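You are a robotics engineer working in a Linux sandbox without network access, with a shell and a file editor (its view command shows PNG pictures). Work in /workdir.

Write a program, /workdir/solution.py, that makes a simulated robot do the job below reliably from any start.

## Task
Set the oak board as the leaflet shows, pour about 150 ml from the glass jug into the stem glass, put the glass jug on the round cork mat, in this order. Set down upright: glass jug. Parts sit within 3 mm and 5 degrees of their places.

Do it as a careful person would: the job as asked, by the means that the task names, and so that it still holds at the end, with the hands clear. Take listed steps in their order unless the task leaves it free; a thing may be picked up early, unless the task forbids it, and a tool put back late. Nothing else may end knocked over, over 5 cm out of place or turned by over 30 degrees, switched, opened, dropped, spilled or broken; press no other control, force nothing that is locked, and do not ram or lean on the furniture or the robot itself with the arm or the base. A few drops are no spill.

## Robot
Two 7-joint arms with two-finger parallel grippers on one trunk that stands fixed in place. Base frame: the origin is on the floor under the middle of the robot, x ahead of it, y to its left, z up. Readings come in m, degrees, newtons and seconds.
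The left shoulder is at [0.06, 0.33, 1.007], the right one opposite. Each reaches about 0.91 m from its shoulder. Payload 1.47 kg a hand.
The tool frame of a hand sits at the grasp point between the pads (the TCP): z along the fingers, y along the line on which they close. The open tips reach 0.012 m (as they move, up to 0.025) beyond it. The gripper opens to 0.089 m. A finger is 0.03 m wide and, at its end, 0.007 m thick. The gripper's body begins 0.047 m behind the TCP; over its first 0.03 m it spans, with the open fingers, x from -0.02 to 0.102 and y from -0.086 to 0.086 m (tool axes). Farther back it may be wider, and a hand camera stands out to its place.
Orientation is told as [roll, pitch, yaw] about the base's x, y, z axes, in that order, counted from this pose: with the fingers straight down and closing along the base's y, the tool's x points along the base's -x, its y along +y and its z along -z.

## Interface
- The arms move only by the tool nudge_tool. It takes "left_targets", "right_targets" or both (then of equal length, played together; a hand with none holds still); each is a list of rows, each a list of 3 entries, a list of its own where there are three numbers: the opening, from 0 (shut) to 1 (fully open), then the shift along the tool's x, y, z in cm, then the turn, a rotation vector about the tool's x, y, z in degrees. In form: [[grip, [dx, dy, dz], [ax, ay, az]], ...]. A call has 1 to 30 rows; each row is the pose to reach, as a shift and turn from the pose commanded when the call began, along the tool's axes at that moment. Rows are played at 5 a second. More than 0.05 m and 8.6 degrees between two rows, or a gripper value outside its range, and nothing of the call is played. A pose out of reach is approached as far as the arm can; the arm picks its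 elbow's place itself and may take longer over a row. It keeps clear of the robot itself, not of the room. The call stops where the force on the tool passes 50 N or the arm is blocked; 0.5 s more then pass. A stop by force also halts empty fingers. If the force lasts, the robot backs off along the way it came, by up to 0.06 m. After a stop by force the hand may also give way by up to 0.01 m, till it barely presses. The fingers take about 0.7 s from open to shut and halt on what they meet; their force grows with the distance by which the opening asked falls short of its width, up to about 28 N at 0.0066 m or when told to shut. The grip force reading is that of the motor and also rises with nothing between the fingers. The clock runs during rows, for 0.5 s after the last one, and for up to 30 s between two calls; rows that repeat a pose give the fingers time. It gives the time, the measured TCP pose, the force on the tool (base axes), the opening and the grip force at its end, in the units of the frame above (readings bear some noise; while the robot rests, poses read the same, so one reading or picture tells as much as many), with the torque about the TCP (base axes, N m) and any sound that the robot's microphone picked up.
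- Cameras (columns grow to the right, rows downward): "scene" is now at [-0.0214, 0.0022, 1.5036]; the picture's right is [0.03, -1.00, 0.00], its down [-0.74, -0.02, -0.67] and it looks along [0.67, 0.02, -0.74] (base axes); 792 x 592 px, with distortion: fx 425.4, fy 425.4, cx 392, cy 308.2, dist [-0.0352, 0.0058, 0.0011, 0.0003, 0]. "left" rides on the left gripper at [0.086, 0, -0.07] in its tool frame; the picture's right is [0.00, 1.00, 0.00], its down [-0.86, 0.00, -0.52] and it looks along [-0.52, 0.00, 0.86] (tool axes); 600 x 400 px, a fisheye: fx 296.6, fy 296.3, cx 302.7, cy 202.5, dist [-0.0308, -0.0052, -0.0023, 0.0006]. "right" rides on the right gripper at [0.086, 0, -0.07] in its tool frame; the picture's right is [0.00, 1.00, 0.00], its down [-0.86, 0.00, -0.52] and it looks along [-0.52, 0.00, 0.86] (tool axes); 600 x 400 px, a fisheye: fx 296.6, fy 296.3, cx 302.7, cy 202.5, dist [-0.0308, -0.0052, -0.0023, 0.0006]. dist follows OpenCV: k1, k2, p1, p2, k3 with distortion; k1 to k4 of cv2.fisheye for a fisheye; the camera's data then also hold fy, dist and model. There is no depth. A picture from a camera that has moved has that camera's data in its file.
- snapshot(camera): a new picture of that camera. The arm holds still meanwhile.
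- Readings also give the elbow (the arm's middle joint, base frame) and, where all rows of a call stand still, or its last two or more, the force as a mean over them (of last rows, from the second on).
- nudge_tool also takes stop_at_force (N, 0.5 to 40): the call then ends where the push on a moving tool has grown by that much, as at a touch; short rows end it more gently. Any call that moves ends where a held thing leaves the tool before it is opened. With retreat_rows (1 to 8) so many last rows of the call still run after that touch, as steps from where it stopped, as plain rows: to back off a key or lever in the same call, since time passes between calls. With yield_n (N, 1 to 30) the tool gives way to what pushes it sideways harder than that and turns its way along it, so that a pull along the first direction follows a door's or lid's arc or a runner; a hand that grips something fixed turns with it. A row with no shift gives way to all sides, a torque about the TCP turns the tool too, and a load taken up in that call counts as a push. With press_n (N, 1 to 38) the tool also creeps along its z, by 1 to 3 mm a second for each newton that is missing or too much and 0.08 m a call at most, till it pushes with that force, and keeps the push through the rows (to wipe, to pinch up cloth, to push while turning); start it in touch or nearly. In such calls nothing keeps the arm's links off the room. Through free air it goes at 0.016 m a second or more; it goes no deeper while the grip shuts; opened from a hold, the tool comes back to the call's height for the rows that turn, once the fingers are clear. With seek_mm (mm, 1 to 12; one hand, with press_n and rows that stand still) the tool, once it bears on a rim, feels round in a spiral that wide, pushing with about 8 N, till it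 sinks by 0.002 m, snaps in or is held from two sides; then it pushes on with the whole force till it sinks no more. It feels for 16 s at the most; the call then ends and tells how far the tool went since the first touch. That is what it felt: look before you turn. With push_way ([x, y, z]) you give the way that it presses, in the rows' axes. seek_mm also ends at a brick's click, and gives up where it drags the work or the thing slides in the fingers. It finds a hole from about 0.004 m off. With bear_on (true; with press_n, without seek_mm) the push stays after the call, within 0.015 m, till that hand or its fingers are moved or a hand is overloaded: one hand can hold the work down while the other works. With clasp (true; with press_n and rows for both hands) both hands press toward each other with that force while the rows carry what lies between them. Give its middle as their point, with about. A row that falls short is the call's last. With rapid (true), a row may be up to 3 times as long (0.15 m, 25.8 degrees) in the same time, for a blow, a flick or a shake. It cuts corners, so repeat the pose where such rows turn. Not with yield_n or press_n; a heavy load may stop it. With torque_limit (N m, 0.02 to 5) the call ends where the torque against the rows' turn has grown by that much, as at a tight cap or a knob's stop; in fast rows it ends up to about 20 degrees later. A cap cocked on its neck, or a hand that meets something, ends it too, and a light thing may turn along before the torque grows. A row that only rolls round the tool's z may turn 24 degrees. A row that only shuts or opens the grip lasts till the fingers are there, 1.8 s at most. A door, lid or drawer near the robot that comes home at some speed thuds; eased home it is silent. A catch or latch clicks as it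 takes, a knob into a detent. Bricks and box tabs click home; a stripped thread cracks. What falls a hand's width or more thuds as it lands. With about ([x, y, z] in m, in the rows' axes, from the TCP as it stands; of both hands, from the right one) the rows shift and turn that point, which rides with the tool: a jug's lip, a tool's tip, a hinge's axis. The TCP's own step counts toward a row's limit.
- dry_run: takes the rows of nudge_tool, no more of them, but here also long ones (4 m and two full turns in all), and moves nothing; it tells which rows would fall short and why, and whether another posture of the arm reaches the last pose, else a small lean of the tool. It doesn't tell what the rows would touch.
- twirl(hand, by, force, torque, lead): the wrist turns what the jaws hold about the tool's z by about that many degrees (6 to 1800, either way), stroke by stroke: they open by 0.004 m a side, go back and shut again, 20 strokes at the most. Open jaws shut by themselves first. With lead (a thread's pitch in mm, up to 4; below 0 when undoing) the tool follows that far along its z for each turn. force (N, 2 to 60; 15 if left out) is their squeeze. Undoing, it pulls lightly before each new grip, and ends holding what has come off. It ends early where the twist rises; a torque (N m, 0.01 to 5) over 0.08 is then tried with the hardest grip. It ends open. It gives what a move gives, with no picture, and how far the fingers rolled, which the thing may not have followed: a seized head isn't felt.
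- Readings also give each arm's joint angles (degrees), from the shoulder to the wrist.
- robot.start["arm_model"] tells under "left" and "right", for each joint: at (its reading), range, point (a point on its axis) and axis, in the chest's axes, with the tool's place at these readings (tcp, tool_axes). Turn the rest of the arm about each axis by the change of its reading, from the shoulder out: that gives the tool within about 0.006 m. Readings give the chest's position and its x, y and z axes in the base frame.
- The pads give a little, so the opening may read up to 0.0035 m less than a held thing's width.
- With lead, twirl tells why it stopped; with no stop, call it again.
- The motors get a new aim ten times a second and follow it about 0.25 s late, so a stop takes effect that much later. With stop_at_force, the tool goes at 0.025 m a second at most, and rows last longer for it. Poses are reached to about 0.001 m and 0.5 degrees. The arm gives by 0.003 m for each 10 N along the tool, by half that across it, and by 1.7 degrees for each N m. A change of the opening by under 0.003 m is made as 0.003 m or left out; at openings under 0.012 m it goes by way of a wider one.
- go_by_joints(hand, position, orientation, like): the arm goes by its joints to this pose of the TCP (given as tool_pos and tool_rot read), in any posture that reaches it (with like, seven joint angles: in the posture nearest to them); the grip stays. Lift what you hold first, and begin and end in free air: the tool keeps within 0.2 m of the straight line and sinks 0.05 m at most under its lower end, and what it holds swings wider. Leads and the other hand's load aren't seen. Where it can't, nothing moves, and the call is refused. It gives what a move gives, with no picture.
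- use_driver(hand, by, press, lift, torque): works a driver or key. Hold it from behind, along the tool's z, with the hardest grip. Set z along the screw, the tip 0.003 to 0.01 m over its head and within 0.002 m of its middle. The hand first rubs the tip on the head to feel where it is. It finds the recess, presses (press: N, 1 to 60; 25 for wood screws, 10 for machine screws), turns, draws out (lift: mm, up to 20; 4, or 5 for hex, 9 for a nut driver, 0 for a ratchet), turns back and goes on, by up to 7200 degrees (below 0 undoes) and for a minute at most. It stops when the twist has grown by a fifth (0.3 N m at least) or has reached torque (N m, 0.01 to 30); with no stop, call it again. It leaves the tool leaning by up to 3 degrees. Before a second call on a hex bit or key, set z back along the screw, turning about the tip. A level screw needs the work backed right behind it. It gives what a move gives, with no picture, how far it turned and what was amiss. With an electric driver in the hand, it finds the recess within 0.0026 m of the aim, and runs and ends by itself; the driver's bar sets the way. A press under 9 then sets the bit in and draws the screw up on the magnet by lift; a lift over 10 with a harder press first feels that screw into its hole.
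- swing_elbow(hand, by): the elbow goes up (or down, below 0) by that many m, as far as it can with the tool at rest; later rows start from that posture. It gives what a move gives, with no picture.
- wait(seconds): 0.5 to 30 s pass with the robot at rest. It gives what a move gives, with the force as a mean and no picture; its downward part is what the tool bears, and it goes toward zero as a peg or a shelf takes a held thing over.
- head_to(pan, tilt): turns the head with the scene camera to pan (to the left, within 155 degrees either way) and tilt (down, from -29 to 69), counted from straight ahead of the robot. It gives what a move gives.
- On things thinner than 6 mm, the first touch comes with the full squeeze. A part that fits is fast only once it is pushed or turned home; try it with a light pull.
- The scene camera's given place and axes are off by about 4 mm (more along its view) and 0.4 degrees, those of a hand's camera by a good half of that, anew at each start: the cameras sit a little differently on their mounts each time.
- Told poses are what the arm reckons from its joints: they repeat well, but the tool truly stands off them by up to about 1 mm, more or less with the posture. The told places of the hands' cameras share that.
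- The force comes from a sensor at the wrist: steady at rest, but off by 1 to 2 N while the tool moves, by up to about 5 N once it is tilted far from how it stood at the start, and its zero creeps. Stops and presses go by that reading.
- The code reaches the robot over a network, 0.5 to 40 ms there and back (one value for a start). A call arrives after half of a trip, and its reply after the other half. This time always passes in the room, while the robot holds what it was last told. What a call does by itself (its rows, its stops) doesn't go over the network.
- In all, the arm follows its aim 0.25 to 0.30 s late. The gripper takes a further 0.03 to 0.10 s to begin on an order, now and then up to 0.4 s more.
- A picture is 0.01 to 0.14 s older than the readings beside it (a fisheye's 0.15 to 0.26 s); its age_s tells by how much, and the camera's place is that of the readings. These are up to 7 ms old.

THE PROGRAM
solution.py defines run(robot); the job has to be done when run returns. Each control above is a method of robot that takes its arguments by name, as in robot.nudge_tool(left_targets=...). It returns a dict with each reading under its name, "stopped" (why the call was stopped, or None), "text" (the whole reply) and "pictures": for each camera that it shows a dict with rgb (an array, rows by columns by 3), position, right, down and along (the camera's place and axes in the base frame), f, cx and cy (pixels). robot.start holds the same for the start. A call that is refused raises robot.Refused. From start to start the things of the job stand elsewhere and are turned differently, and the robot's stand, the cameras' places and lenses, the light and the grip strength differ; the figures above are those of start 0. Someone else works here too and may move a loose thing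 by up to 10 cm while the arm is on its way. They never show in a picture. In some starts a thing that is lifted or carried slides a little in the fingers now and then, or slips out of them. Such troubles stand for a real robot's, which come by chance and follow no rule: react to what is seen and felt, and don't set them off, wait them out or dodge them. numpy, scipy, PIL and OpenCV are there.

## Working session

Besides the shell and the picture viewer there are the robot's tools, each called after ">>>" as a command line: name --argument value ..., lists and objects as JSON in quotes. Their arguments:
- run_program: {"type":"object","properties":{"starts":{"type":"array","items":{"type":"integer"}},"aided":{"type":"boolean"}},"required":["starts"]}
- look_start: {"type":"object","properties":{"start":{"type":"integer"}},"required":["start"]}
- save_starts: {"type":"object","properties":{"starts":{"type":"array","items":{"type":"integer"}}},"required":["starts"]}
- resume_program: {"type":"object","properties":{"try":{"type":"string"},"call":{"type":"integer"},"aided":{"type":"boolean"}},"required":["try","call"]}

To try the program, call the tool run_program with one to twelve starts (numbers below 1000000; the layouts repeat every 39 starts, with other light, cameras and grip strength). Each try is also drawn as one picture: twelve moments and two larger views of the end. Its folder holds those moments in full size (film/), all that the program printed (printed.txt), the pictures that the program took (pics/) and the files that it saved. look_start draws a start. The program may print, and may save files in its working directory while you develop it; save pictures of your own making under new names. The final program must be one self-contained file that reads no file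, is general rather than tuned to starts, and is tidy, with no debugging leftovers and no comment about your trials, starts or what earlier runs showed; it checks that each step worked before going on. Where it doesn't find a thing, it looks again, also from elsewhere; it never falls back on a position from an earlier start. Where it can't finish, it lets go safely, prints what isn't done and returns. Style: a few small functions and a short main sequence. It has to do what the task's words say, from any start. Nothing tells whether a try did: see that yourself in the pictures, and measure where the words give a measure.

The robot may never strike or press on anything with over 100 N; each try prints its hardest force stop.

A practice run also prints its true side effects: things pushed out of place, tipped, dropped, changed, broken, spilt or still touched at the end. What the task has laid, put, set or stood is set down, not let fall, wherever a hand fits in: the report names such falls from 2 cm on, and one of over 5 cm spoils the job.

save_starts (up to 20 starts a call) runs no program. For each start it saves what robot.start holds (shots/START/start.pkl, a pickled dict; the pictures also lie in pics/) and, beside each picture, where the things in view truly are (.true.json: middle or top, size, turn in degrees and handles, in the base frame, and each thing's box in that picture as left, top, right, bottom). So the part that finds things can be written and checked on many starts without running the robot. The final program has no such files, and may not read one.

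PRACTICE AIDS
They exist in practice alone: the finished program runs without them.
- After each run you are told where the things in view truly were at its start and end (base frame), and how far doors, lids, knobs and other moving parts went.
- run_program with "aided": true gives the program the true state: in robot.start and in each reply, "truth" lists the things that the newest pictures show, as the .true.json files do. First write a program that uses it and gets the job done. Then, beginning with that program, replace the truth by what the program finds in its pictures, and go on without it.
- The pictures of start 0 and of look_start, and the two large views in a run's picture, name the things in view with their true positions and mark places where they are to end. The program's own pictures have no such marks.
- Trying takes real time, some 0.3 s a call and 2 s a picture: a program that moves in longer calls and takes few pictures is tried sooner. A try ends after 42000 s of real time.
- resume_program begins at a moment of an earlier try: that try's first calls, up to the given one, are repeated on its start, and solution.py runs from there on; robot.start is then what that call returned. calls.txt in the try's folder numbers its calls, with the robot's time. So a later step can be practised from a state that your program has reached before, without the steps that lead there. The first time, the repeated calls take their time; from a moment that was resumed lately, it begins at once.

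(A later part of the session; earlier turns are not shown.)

```bash
cd /workdir && cat src/38_things.py src/40_table.py
```

```text
# ---------------------------------------------------------------- the things of the job

TABLE, BOARD_TOP, HOLE_DEPTH = 0.74, 0.024, 0.014
HOLES = {"sesame jar": (0, 40, 41), "hemp jar": (62, 40, 41), "chia jar": (124, 40, 41), "goji dish": (112, -34, 55),
         "strawberry": (50, -38, 33.5), "scoop": (-4, -38, 13), "glass": (-100, 0, 69.75),
         "red straw": (-44, 56, 8.9), "green straw": (-44, -56, 8.9)}  # x, y and width in mm, as on the leaflet
LEVEL = np.array([1, 1, 0.02, 0.02, 0.02, 1])  # share of the leeway that a thing has as it slides on the table
Grips = namedtuple("Grips", "width tools")


def grips(width, heights, pitches, inset, aside=0.0):
    """Tool poses in a thing's frame: its axis, at those heights, lies inset behind the fingertips."""
    height, pitch, flip = grid(heights, pitches, (0, 180))
    return Grips(width, shift(z=height) @ hand_turn(0, pitch) @ shift(aside, 0, inset - tip_reach(width)) @ turn("z", flip))


def drum(radius, bottom, top):
    return Solid(shift(z=(bottom + top) / 2), (radius, (top - bottom) / 2))


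def slab(width, depth, height):
    return Solid(shift(z=height / 2), (width / 2, depth / 2, height / 2))


class Thing:
    """Something on the table. Its frame is at its foot, with z along its axis.

    rests: the ways it can lie, as (tilt, height of its middle, number of headings to try).
    leeway: how far a guess of its pose may be off (m and degrees). props: where along it small stands hold it up.
    holds: the grips, best kind first. squeezes: the openings to ask for. wobble: the tilt from which it rights itself.
    ends: its frames that look alike. faced: whether its spin matters. drop: how far the fingers end above its seat.
    """
    leeway, props, squeezes, wobble = (0.004, 0.004, 0.004, 6, 6, 6), (), (0,), 5
    ends, faced, drop = np.eye(4)[None], False, 0.0

    def __init__(self, name):
        self.name, self.pose = name, None

    def solids(self):
        return [] if self.pose is None else [Solid(self.pose @ part.pose, part.half) for part in self.body]

    def balls(self):
        radius = max(part.half[0] for part in self.body)
        return np.array([(0, 0, z, 1.1 * radius) for z in np.linspace(0.7 * radius, self.height - 0.7 * radius, 9)])

    def middle(self, poses):
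        return (poses @ shift(z=self.height / 2))[..., :3, 3]

    def nudged(self, poses, x):
        middle = self.middle(poses)
        return pose(place=middle) @ nudge_of(x) @ pose(place=-middle) @ poses

    def fit(self, views, guess, spans=NARROW, loose=1.0):
        """The pose near the guess whose outline lies on the edges, and the share of the outline that does."""
        x, share = align([(view, self.shape) for view in views],
                         lambda x, view, _: inv(view.pose) @ self.nudged(guess, x), np.multiply(self.leeway, loose), spans)
        return self.nudged(guess, x), share

    def score(self, views, poses):
        return likeness(self.shape, views, poses)

    def ways(self):
        """All ways to rest, with the middle over the origin."""
        return np.concatenate([shift(z=middle) @ turn("z", np.arange(count) * 360 / count) @ turn("y", tilt)
                               for tilt, middle, count in self.rests]) @ shift(z=-self.height / 2)

    def search(self, views, spots, hunches=np.zeros((0, 4, 4))):
        """The best fit among the hunches and all ways to rest on the spots."""
        poses = (pose(place=spots)[:, None] @ self.ways()).reshape(-1, 4, 4)
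        for count, keep in ((6, 30000), (18, 5000)):
            poses = poses[np.argsort(-likeness(self.shape, views, poses, count))[:keep]]
        poses = poses[np.argsort(-self.score(views, poses))[:1000]]
        marks = np.hstack([self.middle(poses), 0.02 * poses[:, :3, 2], 0.02 * poses[:, :3, 0]])
        poses = poses[~np.tril(norm(marks - marks[:, None], axis=-1) < 0.02, -1).any(1)][:24]
        dice = np.random.default_rng(0)
        for size in (0.9, 0.7, 0.5, 0.4, 0.3):
            tries = self.nudged(poses, dice.normal(0, self.leeway, (30, 1, 6)) * LEVEL * np.linspace(0, size, 30)[:, None, None])
            poses = tries[likeness(self.shape, views, tries).argmax(0), np.arange(len(poses))]
        return max((self.fit(views, guess) for guess in (*poses, *hunches)),
                   key=lambda fit: self.score(views, fit[0]) * fit[1])

    def study(self, views):
        """Take from close views what a plain fit doesn't tell."""
        if tilt_of(self.pose) < self.wobble:
            self.pose, _ = self.fit(views, upright(self.pose @ shift(z=self.height / 2)) @ shift(z=-self.height / 2),
                                    loose=(1, 1, 1, 0.01, 0.01, 0.01))


class Flat(Thing):
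    leeway = (0.005, 0.005, 0.0005, 0.1, 0.1, 2)

    def seats(self, thing):
        """Whether the thing is at its place."""
        seat = self.seat(thing)
        turned = apart(thing.pose, seat)[1] if thing.faced else tilt_of(thing.pose)
        return norm(thing.middle(thing.pose) - thing.middle(seat)) < 0.003 and turned < 4.5


class Board(Flat):
    height, rests, body = BOARD_TOP, [(0, BOARD_TOP / 2, 60)], [slab(0.32, 0.16, BOARD_TOP)]
    rims = [(*circle(width / 2000, BOARD_TOP, (x / 1000, y / 1000)), DARKER) for x, y, width in HOLES.values()]
    shape, marks = Drawing([(*oblong(shift(z=BOARD_TOP), 0.32, 0.16), (3, 0, -6))] * 2 + rims), Drawing(rims)

    def seat(self, part):
        """Where the part ends; its x points to the board's front edge."""
        x, y, _ = np.divide(HOLES[part.name], 1000)
        return self.pose @ shift(x, y, BOARD_TOP - HOLE_DEPTH) @ turn("z", -90)


class GreyMat(Flat):
    height, rests, body = 0.008, [(0, 0.004, 31)], [slab(0.24, 0.26, 0.008)]
    shape = Drawing([(*oblong(shift(z=0.006), 0.24, 0.26), GREYER)])


class CorkMat(Flat):
    height, rests, body = 0.008, [(0, 0.004, 1)], [drum(0.06, 0, 0.008)]
    shape = marks = Drawing([(*circle(0.061, 0.004), WARMER)], faint=0.03)

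    def seat(self, _):
        return self.pose @ shift(z=self.height)


class Leaflet(Thing):
    leeway, sheet = Flat.leeway, shift(z=0.003) @ turn("x", 60.5) @ shift(y=0.15)
    height, rests, shape = 0, [(0, 0, 60)], Drawing([(*oblong(sheet, 0.42, 0.3), PALER)])
    body = [Solid(sheet, (0.22, 0.16, 0.01)), Solid(shift(0, 0.12, 0.06), (0.21, 0.06, 0.06))]


class Jar(Thing):
    height, rests, body = 0.0845, [(0, 0.042, 1), (90, 0.02, 18)], [drum(0.02, 0, 0.0845)]
    holds = [grips(0.04, (0.05, 0.062), range(-45, 91, 15), 0.007)]
    labels = {"sesame jar": (PALER, (0.05, 0.2, 0.38)), "hemp jar": (GREENER, (-0.4, -0.03, -0.05)),
              "chia jar": (DARKER, (-0.68, -0.48, -0.16))}  # contrast to the background, log colour over the cork's

    def __init__(self, name):
        super().__init__(name)
        self.shape = Lathe([([(29, 20.2), (57, 20.2)], self.labels[name][0], LINE, LINE),
                            ([(68, 16.6), (84.5, 17.7)], WARMER, LINE, CAP), ([(11, 16.6), (27, 16.6)], ANY, LINE, OPEN)])
        inside, outside, contrasts = self.shape.probes
        own = np.arange(len(inside)) % 6 < 2  # these set the glass against the jar's own cork, whatever lies behind
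        outside[own], contrasts[own] = inside[own] * (0.9, 0.9, 0) + (0, 0, 0.078), (-4, 0, 4)
        inside[own, 2] = np.resize([0.05, 0.05, 0.02, 0.02, 0.06, 0.06], own.sum())

    def score(self, views, poses):
        """Nothing counts where the label is more like another jar's."""
        points, tint, seen = self.shape.probes[0], 0.0, 1e-6
        for view in views:
            pixels = view.project(carry(self.shape.facing(poses, view.pose[:3, 3]), points))
            colours, free = sample(view.soft, pixels), sample(view.free, pixels).mean(-1, keepdims=True) > 0.8
            label, cork = (np.median(colours[..., part, :], -2) for part in (abs(points[:, 2] - 0.043) < 0.014, points[:, 2] > 0.065))
            tint, seen = tint + free * (label - cork), seen + free
        off = (tint / seen)[..., None, :] - [colour for _, colour in self.labels.values()]
        nearest = norm(off - 0.65 * off.mean(-1, keepdims=True), axis=-1).argmin(-1)
        return super().score(views, poses) * (nearest == list(self.labels).index(self.name))


class Dish(Thing):
    height, rests, body = 0.044, [(0, 0.022, 1), (14, 0.023, 6)], [drum(0.027, 0, 0.044)]
    holds = [grips(0.054, (0.031, 0.038), range(45, 91, 15), 0.008)]
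    shape = Lathe([([(4, 23.6), (39, 23.6)], 1.5 * REDDER, LINE, OPEN), ([(0, 27), (44, 27)], ANY, CAP, CAP)], 0.05)


class Strawberry(Thing):
    height, rests, body = 0.027, [(0, 0.0135, 1), (45, 0.015, 8), (120, 0.012, 8)], [drum(0.0145, 0, 0.027)]
    leeway, squeezes, wobble, drop = (0.004, 0.004, 0.004, 25, 25, 25), (0.027, 0.026, 0.025, 0.024), 12, 0.016
    holds = [grips(0.029, (0.008, 0.01), range(-45, 91, 15), 0.005, 0.008)]
    shape = Lump([([(-0.6, 9.7), (0, 10.5), (2, 12.5), (4, 13.6), (7, 14.2), (12, 13.4), (15.5, 12), (19, 10), (22, 7.7),
                    (25, 4.9), (26.5, 2.6), (27.1, 0.5)], REDDER / 2.2, OPEN, OPEN)], step=0.0005)

    def study(self, views):
        """It is nearly round, so every way that it may lie is fitted."""
        guesses = pose(rotvec_of(self.ways()), (self.pose @ shift(z=0.011))[:3, 3]) @ shift(z=-0.011)
        self.pose = max((self.fit(views, guess)[0] for guess in guesses), key=lambda fit: sharpness(self.shape, views, fit))
        super().study(views)


class Scoop(Thing):
    """The half-open bowl faces along its x."""
    height, rests, body = 0.092, [(95, 0.013, 30)], [drum(0.006, 0, 0.058), drum(0.01, 0.058, 0.092)]
    holds = [grips(0.012, (0.032, 0.036, 0.04), range(15, 66, 10), 0.006, -0.009), grips(0.02, (0.066,), range(30, 91, 15), 0.007)]
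    profile, props, faced = [(0, 6), (57, 6), (61, 7.3), (64, 10)], (0.015, 0.05), True
    shape = Lathe([(profile + [(79, 10.2), (92, 9)], (1, 1.5, -0.7), CAP, OPEN), (profile, ANY, OPEN, OPEN)])
    arc = carry(turn("z", np.arange(60, 301, 30)), np.array([(0.009, 0, 0.092)]))[:, 0]
    cut = np.array([(5.2, 8.2, 65), (5.3, 8.8, 79), (4.6, 7.7, 92)]) / 1000
    lip = Drawing([(*polyline(arc, 0.0005), ANY), (*polyline(cut, 0.001), ANY), (*polyline(cut * (1, -1, 1), 0.001), ANY)], 0.15)

    def study(self, views):
        self.pose = max(self.pose @ turn("z", np.arange(0, 360, 1.5)), key=lambda spun: sharpness(self.lip, views, spun))


class Glass(Thing):
    height, rests = 0.17, [(0, 0.085, 1)]
    body = [drum(0.035, 0, 0.004), drum(0.005, 0, 0.072), drum(0.027, 0.072, 0.085), drum(0.0345, 0.085, 0.17)]
    holds = [grips(0.01, (0.042, 0.05), (15, 25, 35), 0.012), grips(0.069, (0.115,), range(15, 76, 15), 0.012)]
    bowl = np.array([(75.6, 14.6), (79, 21), (88, 28.5), (98, 32.4), (110, 34.3), (122, 34.7), (134, 34.4), (146, 33.4), (170, 31.5)])
    shape = Lathe([(bowl, GLASSY, OPEN, OPEN), ([(12, 4.8), (68, 4.8)], GLASSY, OPEN, OPEN),
                   ([(1.3, 34.4), (2, 34.4)], ANY, RIM, OPEN)], 0.02)


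class Straw(Thing):
    height, rests, body = 0.19, [(90, 0.01, 25)], [drum(0.004, 0, 0.19)]
    holds = [grips(0.008, (0.05, 0.065, 0.08), range(10, 61, 10), 0.0065, -0.009),
             grips(0.008, (0.1, 0.12, 0.175), range(10, 81, 10), 0.0065, -0.009),
             grips(0.008, (0.06, 0.09, 0.12), range(10, 61, 10), 0.003, -0.015)]
    leeway, props = (0.003, 0.003, 0.004, 2, 2, 2), (0.042, 0.148)
    squeezes = (0.0072, 0.007, 0.007, 0.0069, 0.0068, 0.0067, 0.0066)
    ends = shift(z=(0, height)) @ turn("x", (0, 180))

    def __init__(self, name, colour):
        super().__init__(name)
        borders = np.r_[0, (11.4 + 15.2 * np.arange(12)[:, None] + (-2.65, 2.65)).ravel(), 190]
        self.shape = Lathe([([(a, 4), (b, 4)], colour, LINE, LINE) for a, b in borders.reshape(-1, 2)])

    def fit(self, views, guess, spans=NARROW, loose=1.0):
        """The stripes repeat, so with several views a fit is also slid along itself."""
        slid = super().fit(views, guess, spans, loose)[0] @ shift(z=np.arange(-40, 41) / 1000 * (len(views) > 1))
        return super().fit(views, slid[np.argmax(self.score(views, slid))], (2, 1.2, 1.2), loose)

    def study(self, views):
        self.pose = min(self.pose @ self.ends, key=tilt_of)


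class Jug(Thing):
    """The spout points along its x."""
    height, rests = 0.12, [(0, 0.06, 1)]
    handle = np.array([(-41, 0, 104), (-60, 0, 103), (-67.5, 0, 95), (-68.3, 0, 52), (-65, 0, 42), (-58, 0, 38), (-39, 0, 29.5)]) / 1000
    body = [drum(0.036, 0, 0.12), drum(0.038, 0.1, 0.12), Solid(shift(0.038, 0, 0.112), (0.01,)),
            *(Solid(pose(place=point), (0.0065,)) for point in polyline(handle, 0.006)[0])]
    holds = [grips(0.072, (0.05, 0.068), (5, 15, 25), 0.012), grips(0.074, (0.09, 0.1), range(45, 91, 15), 0.012)]
    inside = np.array([(5, 31), (120, 34.4)])
    shape = Lathe([([(4, 31.5), (60, 33.2)], 1.5 * REDDER, LINE, OPEN), ([(85, 36.7), (118, 37.9)], GLASSY, OPEN, OPEN)], 0.03)

    def balls(self):
        return np.vstack([super().balls(), np.insert(self.handle, 3, 0.01, 1)])

    def study(self, views):
        """The handle shows as two thin bright lines."""
        super().study(views)
        spun, shine = self.pose @ turn("z", np.arange(360)), 0.0
        points, tangents = polyline(self.handle, 0.002)
        middles, along = carry(spun, points), carry(pose(rotvec_of(spun)), tangents)
        for view in views:
            aside = np.multiply.outer((1, -1), unit(np.cross(along, middles - view.pose[:3, 3])))
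            inner, on, outer = (sample(view.soft, view.project(middles + r * aside)) @ GLASSY for r in (0.0023, 0.0053, 0.0083))
            ridge = np.clip(np.minimum(on - outer, on - inner + 0.1), -0.1, 0.3)
            shine = shine + np.mean(ridge * sample(view.free, view.project(middles)), (0, 2))
        self.pose = spun[np.argmax(shine)]


# ---------------------------------------------------------------- keeping track of the table

class Table:
    """The robot's picture of what stands where."""

    def __init__(self, robot):
        self.robot, self.arms = robot, [Arm(robot, "left"), Arm(robot, "right")]
        self.board, self.leaflet, self.cork = Board("board"), Leaflet("leaflet"), CorkMat("cork mat")
        self.mats, self.glass, self.jug = [GreyMat("left mat"), GreyMat("right mat")], Glass("glass"), Jug("jug")
        self.parts = [Jar("sesame jar"), Jar("hemp jar"), Jar("chia jar"), Dish("goji dish"), Strawberry("strawberry"),
                      Scoop("scoop"), self.glass, Straw("red straw", REDDER), Straw("green straw", GREENER)]
        self.flats, self.loose = [*self.mats, self.cork, self.board], [self.jug, *self.parts]
        self.props, self.head_error = [], np.eye(4)

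    def other(self, arm):
        return self.arms[arm is self.arms[0]]

    def holder(self, thing):
        return next((arm for arm in self.arms if arm.held is thing), None)

    def nearest(self, place):
        """The arm on that side, unless it is busy."""
        return min(self.arms, key=lambda arm: (arm.held is not None, -arm.outward * place[1]))

    def floor(self):
        return [Solid(shift(1.2, 0, TABLE - 0.2), (1, 1, 0.2)), *self.props, *(s for flat in self.flats for s in flat.solids())]

    def uprights(self, *without):
        return [solid for thing in (self.leaflet, *self.loose) if thing not in without and not self.holder(thing)
                for solid in thing.solids()]

    def solids(self, arm):
        """All that an arm has to keep clear of; as long as the tall things aren't found, all the room they may take."""
        unknown = [solid for thing, solid in ((self.glass, Solid(shift(0.8, 0, TABLE), (0.55, 1, 0.18))),
                                              (self.leaflet, Solid(shift(1, 0, TABLE), (0.38, 0.4, 0.28)))) if thing.pose is None]
        return self.floor() + self.uprights() + self.other(arm).solids() + unknown

    def spots(self, centre, radius, thing, step=0.008):
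        """Points on whatever is the ground round the centre, where nothing else stands."""
        across = np.arange(-radius, radius, step)
        spots = np.column_stack(grid(centre[0] + across, centre[1] + across, TABLE))
        spots = spots[(spots[:, 0] > 0.22) & (spots[:, 0] < 1)]
        if thing in self.loose:
            for flat in self.flats:
                spots[clearance(flat.solids(), np.insert(spots, 3, 0.001, 1)[:, None]) < 0, 2] = TABLE + flat.height
            spots = spots[clearance(self.uprights(thing), np.insert(spots + (0, 0, 0.015), 3, 0.004, 1)[:, None]) > 0]
            spots = spots[distance(Solid(self.leaflet.pose @ shift(y=0.2), (0.21, 0.2, 0.1)), spots) > 0.02]
        return spots

    def parking(self, thing):
        """Some poses in which the thing would rest on a mat with room round it; the cork mat is kept for the jug's end."""
        across, dice = np.linspace(-0.07, 0.07, 7), self.arms[0].dice
        spots = np.vstack([carry(mat.pose, np.column_stack(grid(across, across, mat.height))) for mat in self.mats]
                          + [self.cork.seat(thing)[:3, 3]] * (thing is not self.jug))
        poses = (pose(place=spots)[:, None] @ thing.ways()).reshape(-1, 4, 4)
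        poses = poses @ turn("z", dice.uniform(0, 360, len(poses)))
        room = clearance(self.uprights(thing) + self.props, carry_balls(poses, thing.balls()))
        cost = 0.05 * apart(poses, thing.pose)[0] - room + dice.uniform(0, 0.02, len(poses))
        return poses[room > 0.015][np.argsort(cost[room > 0.015])[:60]]

    def find(self, thing, views, centre, radius):
        hunches = [] if thing.pose is None else [thing.pose]
        hunches += [self.board.seat(thing)] if thing in self.parts else []
        placed, share = thing.search(views, self.spots(centre, radius, thing, 0.008 if thing in self.loose else 0.012), hunches)
        found = share > 0.25 and thing.score(views, placed) > 0.35
        if found:
            riders = [part for part in self.parts if thing is self.board and part.pose is not None and thing.seats(part)]
            thing.pose = placed
            for part in riders:
                part.pose = thing.seat(part)
        return found

    def rest(self, *arms):
        for arm in arms or self.arms:
            arm.rest(self.solids(arm))

    def overview(self):
        self.rest()
        view = View(self.robot.snapshot(camera="scene")["pictures"]["scene"])
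        view.pose = view.pose @ self.head_error
        for arm in self.arms:
            arm.mask(view)
        return view

    def look_round(self, spot, reach=0.37, elevations=(58, 58, 58)):
        """Pictures of a spot from several sides."""
        arm, views = self.nearest(spot), []
        self.rest(self.other(arm))
        for elevation in elevations:
            views.append(arm.peek(spot, reach, elevation, self.solids(arm), views))
            self.other(arm).mask(views[-1])
        return views

    def survey(self):
        """Find everything: the board from the head, then each side of it from the hands."""
        self.robot.head_to(pan=0, tilt=52)
        above = self.overview()
        if not self.find(self.board, [above], (0.65, 0), 0.3):
            self.seek(self.board)
        centre = self.board.pose[:3, 3]
        sides = [centre + (-0.09, 0.35 * arm.outward, 0.03) for arm in self.arms]
        close = [self.look_round(side) for side in sides]
        self.board.pose, _ = self.board.fit(close[0] + close[1], self.board.pose, WIDE)
        error, _ = align([(above, self.board.shape)], lambda x, *_: inv(above.pose @ nudge_of(x)) @ self.board.pose,
                         [0.004] * 3 + [0.4] * 3, WIDE)
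        above.pose, self.head_error = above.pose @ nudge_of(error), self.head_error @ nudge_of(error)
        both = [above] + close[0] + close[1]
        where = {self.mats[0]: (close[0], sides[0], 0.2), self.mats[1]: (close[1], sides[1], 0.2),
                 self.leaflet: (both, centre + (0.15, 0, 0), 0.17), self.cork: (both, centre - (0.2, 0, 0), 0.25)}
        for thing in (*where, *self.loose):
            side = int(not isinstance(thing, (Jug, Glass, Straw)))
            if not self.find(thing, *where.get(thing, ([above] + close[side], sides[side], 0.33))):
                self.seek(thing)
            heading = np.degrees(np.arctan2(thing.pose[1, 2], thing.pose[0, 2]))
            self.props += [Solid(shift(*(thing.pose @ shift(z=z))[:2, 3], TABLE + 0.01) @ turn("z", heading), (0.005, 0.011, 0.01))
                           for z in thing.props]
        return True

    def seek(self, thing):
        """Look for a thing from above: where it was last, then all over the table."""
        last = [] if thing.pose is None else [thing.middle(thing.pose)[:2]]
        for x, y in (*last, (0.55, 0), (0.6, 0.4), (0.6, -0.4)):
            views = self.look_round(np.array([x, y, TABLE + 0.03]))
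            if self.find(thing, views + [self.overview()], (x, y), 0.33):
                return
        raise Trouble(f"the {thing.name} is nowhere to be seen")

    def follow(self, thing, views, loose=1.0):
        """Correct a thing's pose from new views. Tells whether they show it there."""
        placed, share = thing.fit(views, thing.pose, WIDE, loose)
        found = share + thing.score(views, placed) > 0.55
        if found:
            thing.pose = placed
        return found

    def review(self, views):
        """Look for whatever these views should show in its place and don't."""

    def anchor(self, view, base):
        """Correct a view's camera by how the base shows in it, so that it tells precisely how things stand to the base."""
        bare = deepcopy(view)
        for thing in self.loose:
            arm = self.holder(thing)
            bare.hide(carry_balls(arm.tool @ arm.hold if arm else thing.pose, thing.balls()))
        x, share = align([(bare, base.shape)], lambda x, *_: inv(view.pose) @ base.pose @ nudge_of(x),
                         (0.002, 0.002, 0.001, 0.15, 0.15, 0.4), WIDE)
        if share < 0.2 or norm(x[:3]) > 0.007:
            self.seek(base)
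            raise Trouble(f"the {base.name} was not seen in its place")
        view.pose = base.pose @ inv(base.pose @ nudge_of(x)) @ view.pose
        return view

    def inspect(self, thing, base=None):
        """Look closely at a thing."""
        for _ in range(3):
            views = self.look_round(thing.middle(thing.pose), 0.14 + thing.height / 2, (35, 35, 65))
            if base and apart(thing.pose, base.seat(thing))[0] < 0.02:
                views = [self.anchor(view, base) for view in views]
            if self.follow(thing, views):
                thing.study(views)
                return self.review(views)
            self.seek(thing)
        raise Trouble(f"the {thing.name} does not show in close views")

    def sight(self, arm, base):
        """Let the other hand see how the held thing stands over the base. Tells whether it sits in the fingers as thought."""
        thing, guess = arm.held, arm.tool @ arm.hold
        views = self.look_round((guess @ shift(z=thing.height / 4))[:3, 3], 0.2 + thing.height / 4, (25, 25))
        views = [self.anchor(view, base) for view in views]
        arm.wait()
        slid = arm.tool @ nudge_of(arm.dice.normal(0, (0.008, 0, 0.008, 0, 10, 0), (2000, 6))) @ arm.hold
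        fits = [thing.fit(views, start, NARROW, np.divide((0.002,) * 3 + (1.5,) * 3, thing.leeway))
                for start in (guess, *slid[np.argsort(-thing.score(views, slid))[:8]])]
        worth = [share + thing.score(views, placed) + 0.15 * (i == 0) for i, (placed, share) in enumerate(fits)]
        if max(worth) < 0.55:
            arm.held = thing if arm.squeeze > 0.5 else None
            raise Trouble(f"the {thing.name} does not show in the hand")
        arm.hold = inv(arm.tool) @ fits[np.argmax(worth)][0]
        far, wide = apart(guess, arm.tool @ arm.hold)
        return far < 0.005 and wide < 3
```

```bash
cd /workdir && cat src/50_plan.py src/60_job.py; cat devlog.py exp4.py
```

```text
# ---------------------------------------------------------------- choosing grips and ways

SPINS = turn("z", np.arange(0, 360, 15))
SLACK, BACK, RISE, LIFT = 0.012, shift(z=-0.06), shift(z=0.07), shift(z=0.12)
Plan = namedtuple("Plan", "cost arm width placed grasp posture")


def way_in(grasps):
    """From above, along the fingers to the grasps, then straight up. Setting down goes the other way."""
    return np.concatenate([[RISE @ grasps @ BACK], steps([RISE @ grasps @ BACK, grasps @ BACK, grasps, LIFT @ grasps], 0.031)])


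def way_over(start, end):
    """The corners of a way over the top of all that stands on the board."""
    start, end = np.broadcast_arrays(start, end)
    return [start, *(shift(z=TABLE + 0.31 - low[..., 2, 3]) @ low for low in (start, end)), end]


def appraise(table, arm, thing, width, paths, posture=None):
    """What each path costs (infinite if the arm can't follow it freely), and the posture to begin it in."""
    floor, uprights = table.floor(), table.uprights(thing)
    hand = np.vstack([hand_balls(width + SLACK), hand_balls(width)[[0, 2, 17, 19]]])
    hand[:, 3] += 0.005 * (hand[:, 3] > 0.02)
    cost, starts, live = np.zeros(paths.shape[1]), np.zeros((paths.shape[1], 7)), np.arange(paths.shape[1])
    for step in np.argsort(paths[:, 0, 2, 3]):
        balls = carry_balls(paths[step, live], hand)
        gap = np.where(clearance(floor, balls, 0.002) > 0.001, clearance(uprights, balls), 0)
        cost[live] = np.maximum(cost[live], (0.03 if step in (0, len(paths) - 1) else 0.012) / np.maximum(gap, 1e-6))
        live = live[gap > 0.003]
    out = np.full(len(cost), np.inf)
    if len(live):
        if posture is None:
            q, reached = arm.chain.postures(paths[0, live], 3)
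            posture = q[np.arange(len(q)), np.argmin(np.where(reached, arm.chain.strain(q), np.inf), 1)]
        starts[live] = posture
        trail, good = arm.chain.follow(starts[live], paths[:, live])
        good &= arm.gap(trail[::2], floor + uprights, hand[-7:-4]).min(0) > 0.02
        out[live] = np.where(good, cost[live] + arm.chain.strain(trail).max(0), np.inf)
    return out, starts


def carrying(table, arm, width, grasps, placed, tools):
    """What it costs to carry the jug upright to paths of tool poses (steps by grasps by choices) and along them,
    from where it is placed, or else from where the hand is."""
    first = arm.tool[None, None, None] if placed is None else way_in(placed @ grasps[:, None])
    paths = np.concatenate([first + 0 * tools[0], steps(way_over(first[-1], tools[0]), 0.03, 8), tools])
    cost, _ = appraise(table, arm, table.jug, width, paths.reshape(len(paths), -1, 4, 4), arm.q if placed is None else None)
    return cost.reshape(len(grasps), -1)


def setting_down(table, thing, goals, arm, width, grasps, placed=None):
    """For each grasp and goal: what it costs to set the thing down so, and the posture to begin that in."""
    tools = shift(z=thing.drop) @ goals @ grasps[:, None]
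    if thing is table.jug:
        return carrying(table, arm, width, grasps, placed, way_in(tools)[::-1]), None
    tools = tools.reshape(-1, 4, 4)
    _, first, back = np.unique(np.round(tools * 2000).astype(int), axis=0, return_index=True, return_inverse=True)
    cost, starts = appraise(table, arm, thing, width, way_in(tools[first])[::-1])
    cost += 3 * np.maximum(0, arm.outward * tools[first, 1, 2] + 0.2)  # the other hand needs room to look on
    back, spun = back.reshape(len(grasps), -1), apart(goals[0], goals)[1]
    return cost[back] + thing.faced * (4 * (spun > 1) + spun / 180), starts[back]


def pour_poses(glass, headings, tilts):
    """The jug at these tilts, with its lip over the glass."""
    back, up = np.interp(tilts, (0, 30), (0.06, 0.016)), np.interp(tilts, (30, 45, 60, 85), (0.065, 0.042, 0.029, 0.018))
    tipped = shift(-back, 0, glass.height + up) @ turn("y", tilts) @ shift(-0.045, 0, -Jug.height)
    return pose(place=glass.pose[:3, 3]) @ turn("z", headings) @ tipped[:, None]


def pouring(table, arm, width, grasps, placed=None):
    """For each grasp and heading of the spout: what it costs to pour so and go on to the cork mat, and the heading."""
    jug, headings = table.jug, np.arange(0, 360, 15)
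    jugs = pour_poses(table.glass, headings, np.arange(0, 90, 6))
    gap = clearance(table.uprights(jug, table.glass), carry_balls(jugs, jug.balls())).min(0)
    free, steady = gap > 0.008, (np.abs(grasps[:, 1, 1]) < 0.4) & (grasps[:, 2, 2] > -0.55)  # else it swings between the pads
    cost = np.full((len(grasps), free.sum()), np.inf)
    if free.any() and steady.any():
        last = setting_down(table, jug, table.cork.seat(jug) @ SPINS, arm, width, grasps[steady], placed)[0].min(1, keepdims=True)
        tools = jugs[:, None, free] @ grasps[steady, None]
        cost[steady] = carrying(table, arm, width, grasps[steady], placed, tools) + 0.012 / gap[free] + 0.3 * last
    return cost, headings[free]


def grasps_of(thing, placed, hold):
    """The grips from all sides, one of them the top side, without those where the hand meets the thing itself."""
    top = turn("z", np.degrees(np.arctan2(*-placed[2, 1::-1])) * (tilt_of(placed) > 5))
    grasps = (top @ SPINS[:, None] @ hold.tools).reshape(-1, 4, 4)
    free = clearance(thing.body, carry_balls(grasps, hand_balls(hold.width))) > -0.001
    for back in (0, 0.015, 0.03):
        free &= clearance(thing.body, carry_balls(grasps @ shift(z=-back), hand_balls(hold.width + SLACK))) > 0.002
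    return grasps[free]


def plan_pick(table, thing, lying, afterwards):
    """The best way to take the thing from where it is lying; afterwards tells what the rest then costs."""
    best = Plan(np.inf, *[None] * 5)
    near = table.nearest(lying[:3, 3])
    for arm, hold in product((near, table.other(near)), thing.holds):
        for placed in lying @ thing.ends:
            grasps = grasps_of(thing, placed, hold)
            cost, starts = appraise(table, arm, thing, hold.width, way_in(placed @ grasps))
            cost += 1.5 * (hold is not thing.holds[0])
            able = np.flatnonzero(cost < best.cost)
            if len(able):
                cost[able] += afterwards(arm, hold.width, grasps[able], placed)[0].min(1)
                i = np.argmin(cost)
                best = min(best, Plan(cost[i], arm, hold.width, placed, grasps[i], starts[i]), key=lambda plan: plan.cost)
        if best.cost < 4:
            break
    return best


# ---------------------------------------------------------------- handling

HOPS = np.array([(0, 0, 0), (0, 0, 0), (0.6, 0, 0), (-0.3, 0.5, 0), (-0.3, -0.5, 0)]) / 1000


def take(table, thing, plan):
    """Go up to the thing, see that it is still there, grip it and lift it."""
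    arm, thing.pose = plan.arm, plan.placed
    table.rest(table.other(arm))
    arm.jump([plan.posture], table.solids(arm))
    arm.grip(plan.width + SLACK)
    arm.move(thing.pose @ plan.grasp @ BACK, stop_at_force=6)
    arm.wait()
    before = arm.tool
    if not table.follow(thing, [arm.look()], 0.3 * LEVEL):
        raise Trouble(f"the {thing.name} is no longer where it was")
    try:
        arm.move(thing.pose @ plan.grasp, length=0.005, stop_at_force=5)
        arm.close_on(thing, plan.width)
    except Trouble:
        arm.move(before, length=0.008)
        raise
    arm.move(shift(z=0.02) @ arm.tool, length=0.004)
    arm.move(LIFT @ thing.pose @ plan.grasp, length=0.012)


def bring(table, arm, goals):
    """Carry the held thing over the goal that comes easiest, and give that; None if the arm reaches none."""
    cost, postures = setting_down(table, arm.held, goals, arm, arm.width, inv(arm.hold)[None])
    best = np.argmin(cost)
    if np.isinf(cost.min()):
        return None
    if arm.held is table.jug:
        arm.move(*way_over(arm.tool, LIFT @ goals[best] @ inv(arm.hold)), length=0.012, angle=3)
    else:
        arm.jump(postures[:, best], table.solids(arm))
    return goals[best]


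def enter_hole(table, arm, foot):
    """Dip the held part into its hole; where it meets the rim, try again a little to the side. Tells whether it is in."""
    part, rim = arm.held, foot + (0, 0, HOLE_DEPTH)
    for aim in rim + carry(turn("z", arm.dice.uniform(0, 360)), HOPS):
        arm.steer(aim + (0, 0, 0.002))
        if arm.steer(aim - (0, 0, 0.005), 0.0008, stop_at_force=2.5) < 0.003:
            felt = arm.tool @ arm.hold
            seen, _ = part.fit([table.anchor(table.other(arm).look(), table.board)], felt, WIDE)
            return seen[2, 3] - felt[2, 3] < 0.0025
    return False


def release(table, arm, goal):
    """Lower the held thing until it bears, open the fingers and draw back."""
    if not any(arm.steer(goal[:3, 3] - (0, 0, 0.002), 0.0012, stop_at_force=force) < 0.005 + arm.held.drop for force in (2, 3, 5)):
        raise Trouble(f"the {arm.held.name} does not go down")
    table.rest(table.other(arm))
    arm.held.pose, arm.held = goal, None
    arm.grip(arm.width + SLACK)
    arm.move(arm.tool @ BACK, length=0.008)
    arm.move(RISE @ arm.tool)
    arm.grip(FULL_OPENING)


def set_down(table, arm, goals, base=None):
    """Set the held thing down at one of the goals; precisely, if they lie on a base. Tells whether the arm reaches any."""
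    for _ in range(5):
        goal = bring(table, arm, goals)
        if goal is None:
            return False
        arm.move(shift(z=0.035) @ goal @ inv(arm.hold), stop_at_force=6)
        steady = base is None or table.sight(arm, base)
        if steady:
            arm.move(shift(z=0.021) @ goal @ inv(arm.hold), stop_at_force=6)
            arm.wait()
            if base is not table.board or arm.held.drop or enter_hole(table, arm, goal[:3, 3]):
                release(table, arm, goal)
                return True
        table.rest(table.other(arm))
        arm.move(shift(z=0.09) @ arm.tool, length=0.012)
    raise Trouble(f"the {arm.held.name} does not go into its place")


def put_aside(table, arm):
    if not any(set_down(table, arm, spot @ SPINS) for spot in (arm.held.pose, *table.parking(arm.held))):
        raise Trouble(f"no place to put the {arm.held.name} aside")


def fetch(table, thing, afterwards):
    """Take the thing so that the rest can be done. Where it lies badly for that, only set it down in a better way."""
    plan = plan_pick(table, thing, thing.pose, afterwards)
    if plan.arm:
        return take(table, thing, plan)
    for spot in table.parking(thing):
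        if plan_pick(table, thing, spot, afterwards).cost < 8:
            goals = spot[None] if thing is table.jug else spot @ SPINS
            plan = plan_pick(table, thing, thing.pose, partial(setting_down, table, thing, goals))
            if plan.arm:
                take(table, thing, plan)
                return set_down(table, plan.arm, goals)
    raise Trouble(f"no way to take the {thing.name}")


# ---------------------------------------------------------------- the job

def put(table, thing, base):
    """One round of putting a thing at its place. Tells whether it is seen to be there."""
    arm = table.holder(thing)
    if arm and not set_down(table, arm, base.seat(thing) @ SPINS, base):
        put_aside(table, arm)
    table.inspect(thing)
    if base.seats(thing):
        return True
    fetch(table, thing, partial(setting_down, table, thing, base.seat(thing) @ SPINS))


def pour(table):
    """One round of pouring. Tells whether enough is in the glass."""
    jug, arm = table.jug, table.holder(table.jug)
    if not arm:
        table.inspect(jug)
        fetch(table, jug, partial(pouring, table))
        return False
    cost, headings = pouring(table, arm, arm.width, inv(arm.hold)[None])
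    if np.isinf(cost.min()):
        return put_aside(table, arm)
    heading = headings[np.argmin(cost)]
    arm.move(*way_over(arm.tool, pour_poses(table.glass, heading, [0])[0, 0] @ inv(arm.hold)), length=0.012, angle=3)
    tip(table, arm, heading)
    return True


def tip(table, arm, heading):
    pass


def recover(table):
    """Lift the hands clear and see what has changed."""
    for arm in table.arms:
        if arm.tool[2, 3] < TABLE + 0.2:
            arm.play(steps([arm.tool, shift(z=TABLE + 0.21 - arm.tool[2, 3]) @ arm.tool], 0.01))
    table.review([table.overview()])


def persist(table, step):
    """Repeat a step until it is done. Tells whether it is."""
    troubled = False
    for _ in range(12):
        try:
            if troubled:
                recover(table)
            if step():
                return True
            troubled = False
        except (Trouble, table.robot.Refused) as trouble:
            print(f"Trouble: {trouble}")
            troubled = True
    return False


def run(robot):
    table = Table(robot)
    job = {"find everything": table.survey,
           **{f"set the {part.name}": partial(put, table, part, table.board) for part in table.parts},
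           "pour 150 ml": partial(pour, table),
           "put the jug on the cork mat": partial(put, table, table.jug, table.cork)}
    while job and persist(table, next(iter(job.values()))):
        del job[next(iter(job))]
    table.rest()
    print("Not done: " + ", ".join(job) if job else "Done.")


# ---- dev logging tail
import pickle as _pk, time as _tm, traceback as _tb
np.set_printoptions(precision=2,suppress=True,linewidth=200)
_LOG=dict(views=[],fits=[]);_ST=dict(n=0,t=0)
def log(*a):
    with open('log.txt','a') as f: _print('[%d %.0f]'%(_ST['n'],_ST['t']),*a,file=f)
class _Proxy:
    def __init__(s,r): s._r=r;s.start=r.start;s.Refused=r.Refused
    def __getattr__(s,n):
        f=getattr(s._r,n)
        def g(**k):
            _ST['n']+=1
            try: r=f(**k)
            except s.Refused as e: _ST['n']-=1;log('REFUSED',n,e);raise
            _ST['k']=_ST.get('k',-1)+(n=='snapshot')
            _ST['t']=r.get('time',_ST['t']);_ST['last']=r
            if 'truth' in r and n=='snapshot': _ST['truth']=r['truth'];_moved(r)
            if n!='snapshot':
                rest=[l for l in r['text'].split('\n') if l.split(':')[0] not in r]
                if r.get('stopped') or 'sound' in r['text'] or 'reach' in r['text']: log(' ',n,{a:b for a,b in k.items() if 'targets' not in a and n=='nudge_tool'},r.get('stopped'),'|',' '.join(rest)[:150],r.get('sound',''))
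            return r
        return g
_vi=View.__init__
def _vinit(s,p): _vi(s,p);s.n=_ST['n'];s.k=_ST.get('k',-1);s.truth=_ST.get('truth');_LOG['views'].append(None);s.slot=len(_LOG['views'])-1;_LIVE.add(s)
import weakref as _wr
_LIVE=_wr.WeakSet()
def _vdel(s):
    if s.slot is not None: _LOG['views'][s.slot]=(s.n,s.k,s.pose,np.packbits(s.free>.5),s.truth)
View.__del__=_vdel
View.__init__=_vinit
def keep(name,views,shape,P):
    _LOG['fits'].append((_ST['n'],name,P,[(v.n,v.pose,np.float32(trace(v,shape,inv(v.pose)@P)[1:3])) for v in views]))
def tilt(P): return np.degrees(np.arccos(np.clip(P[2,2],-1,1)))
_KEY={'glass':'stem glass','goji dish':'goji','board':'oak','left mat':'grey','right mat':'grey','red straw':'red paper','green straw':'green paper'}
def terr(t,P):
    x=[x for x in _ST.get('truth',[]) if _KEY.get(t.name,t.name.split()[0]) in x['name']];m=t.middle(P)
    if not x: return 'at %s tilt %.1f'%(np.round(m*1000,1),tilt(P))
    x=min(x,key=lambda x:norm(m-x.get('centre',x.get('top'))))
    return 'err %s tilt %.1f/%.0f'%(np.round(1000*(m-x.get('centre',x.get('top'))),1),tilt(P),x.get('tilt',0))
def _wrap(name):
    f=getattr(Table,name)
    def g(s,thing,views,*a):
        t0=_tm.process_time();ok=f(s,thing,views,*a)
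        if thing.pose is None: log(name,thing.name,'NOT FOUND');return ok
        keep(thing.name,views,thing.shape,thing.pose)
        log(name,thing.name,bool(ok),'score %.2f share %.2f'%(thing.score(views,thing.pose),Thing.fit(thing,views,thing.pose,(1.2,))[1]),terr(thing,thing.pose),'%.1fs'%(_tm.process_time()-t0));return ok
    setattr(Table,name,g)
_wrap('find');_wrap('follow')
_WAS={}
def _moved(r):
    for x in r['truth']:
        if 'grey' in x['name'] or 'top' in x: continue
        c=np.array(x.get('centre',x.get('top')));w=_WAS.get(x['name']);_WAS[x['name']]=c,_ST['n']
        if w and norm(c-w[0])>.003 and _ST.get('busy','?') not in x['name']: log('MOVED',x['name'],1000*(c-w[0]),'since',w[1],'tilt',x.get('tilt'))
_pp=plan_pick
def plan_pick(table,thing,*a):
    t0=_tm.process_time();p=_pp(table,thing,*a)
    if p.arm: log('plan',thing.name,'cost %.2f'%p.cost,p.arm.side,p.width,'pitch %.0f'%np.degrees(np.arcsin(np.clip(-p.grasp[2,2],-1,1))),'camup %.1f'%p.grasp[2,0],'z %.3f'%p.grasp[2,3],np.round(np.degrees(p.posture)),'%.1fs'%(_tm.process_time()-t0))
    return p
def _after(cls,name,fn,pre=lambda *a,**k:None):
    f=getattr(cls,name)
    def g(*a,**k):
        b=pre(*a,**k);r=f(*a,**k)
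        try: fn(r,b,*a,**k)
        except Exception as e: log('LOGERR',name,repr(e))
        return r
    setattr(cls,name,g)
_al=align
def align(*a,**k):
    r=_al(*a,**k);_ST['share']=r[1];return r
def _d(T): return '%s %s'%(np.round(1000*T[:3,3],1),np.round(np.degrees(rotvec_of(T)),1))
_lr=Table.look_round
def _lr2(*a,**k): _ST['views']=v=_lr(*a,**k);return v
Table.look_round=_lr2
def _si(r,b,t,a,base):
    V=_ST['views'];P=a.tool@a.hold;keep(a.held.name,V,a.held.shape,P)
    log('sight',r,_d(inv(b)@a.hold),'sh %.2f sc %.2f'%(Thing.fit(a.held,V,P,(1.2,),.1)[1],a.held.score(V,P)),'ang %.0f'%np.degrees(np.arccos(V[0].pose[:3,2]@V[1].pose[:3,2])),'w %.1f F %.1f'%(1000*a.width,a.squeeze),terr(a.held,P))
_after(Table,'sight',_si,lambda t,a,base:a.hold)
def _an(v,b,t,view,base): keep(base.name,[v],base.shape,base.pose);log('anchor',_d(inv(base.pose)@b@inv(v.pose)@base.pose),'%.2f'%_ST['share'])
_after(Table,'anchor',_an,lambda t,v,base:v.pose)
def _dc(v):
    w=View.__new__(View);w.__dict__.update(v.__dict__);w.free=v.free.copy();w.slot=None;return w
deepcopy=_dc
_eh=enter_hole
def enter_hole(t,a,foot):
    r=_eh(t,a,foot);log('ENTER',r,terr(a.held,a.tool@a.hold));return r
def _se(r,b,f,t):
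    log('SEATS' if r else 'not seated',t.name,*([_d(inv(f.seat(t))@t.pose),terr(t,f.seat(t))] if apart(f.seat(t),t.pose)[0]<.03 else []))
    if r: _ST['busy']='?'
_after(Flat,'seats',_se)
def _co(r,b,a,t,w): _ST['busy']=_KEY.get(t.name,t.name.split()[0]);log('closed %.1f F %.1f'%(1000*a.width,a.squeeze))
_after(Arm,'close_on',_co)
_after(Arm,'steer',lambda r,b,a,foot,*_,**k:log('steer off',np.round(1000*((a.tool@a.hold)[:3,3]-foot),1),_ST['last'].get(a.side+'_mean force')))
def _rv(r,b,t,views):
    out=[]
    for th in (t.board,t.cork,*t.loose):
        if th.pose is not None and not t.holder(th):
            v=views[-1];seen=sample(v.free,v.project(carry(th.pose,th.shape.probes[0]))).mean()
            _LOG.setdefault('review',[]).append((th.name,th.pose,[v.n for v in views]))
_after(Table,'review',_rv)
_print=print
def print(*a): log('PRINT',*a);_print(*a)
_run=run
def run(robot):
    try: _run(_Proxy(robot))
    except Exception as e: log(_tb.format_exc());_print('CRASH',repr(e))
    finally:
        for v in list(_LIVE): _vdel(v)
        _pk.dump(_LOG,open('log.pkl','wb'))


def tip(table, arm, heading):
    at=lambda t: pour_poses(table.glass,heading,np.array(t,float))[:,0]@inv(arm.hold)
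    other=table.other(arm);S=[];table.sight(arm,table.board)
    sweep=[Solid(pose(place=b[:3]),b[3:]) for b in carry_balls(at([0,30,60,85]),hand_balls(.07)[-7:]).reshape(-1,4)]
    try: other.peek(table.glass.pose[:3,3]+(0,0,0.135),0.19,12,table.solids(other)+sweep)
    except Trouble as e: log(e)
    def note(t,s=1):
        arm.wait(s);log('tilt',t,'%.1f'%tilt(arm.tool@arm.hold),_ST['last'][arm.side+'_mean force'],_ST['last'][arm.side+'_ft_torque'],arm.width)
    def pics(t):
        for a in (arm,other):
            v=a.look();S.append((t,v.n,v.pose,arm.tool@arm.hold,table.glass.pose))
        log([x for x in _ST['truth'] if 'glass' in x['name']]);_pk.dump(S,open('pour.pkl','wb'))
    note(0);note(0,10);pics(0)
    for t in (48,56,62,68,73):
        arm.play(at(np.r_[np.arange(0,t-12,3),np.arange(t-12,t+.1,.5)]))
        note(t);note(t);note(t);pics(t);note(t)
        arm.play(at(np.linspace(t,0,20)));arm.wait(1);note(0,2);pics(0)
```

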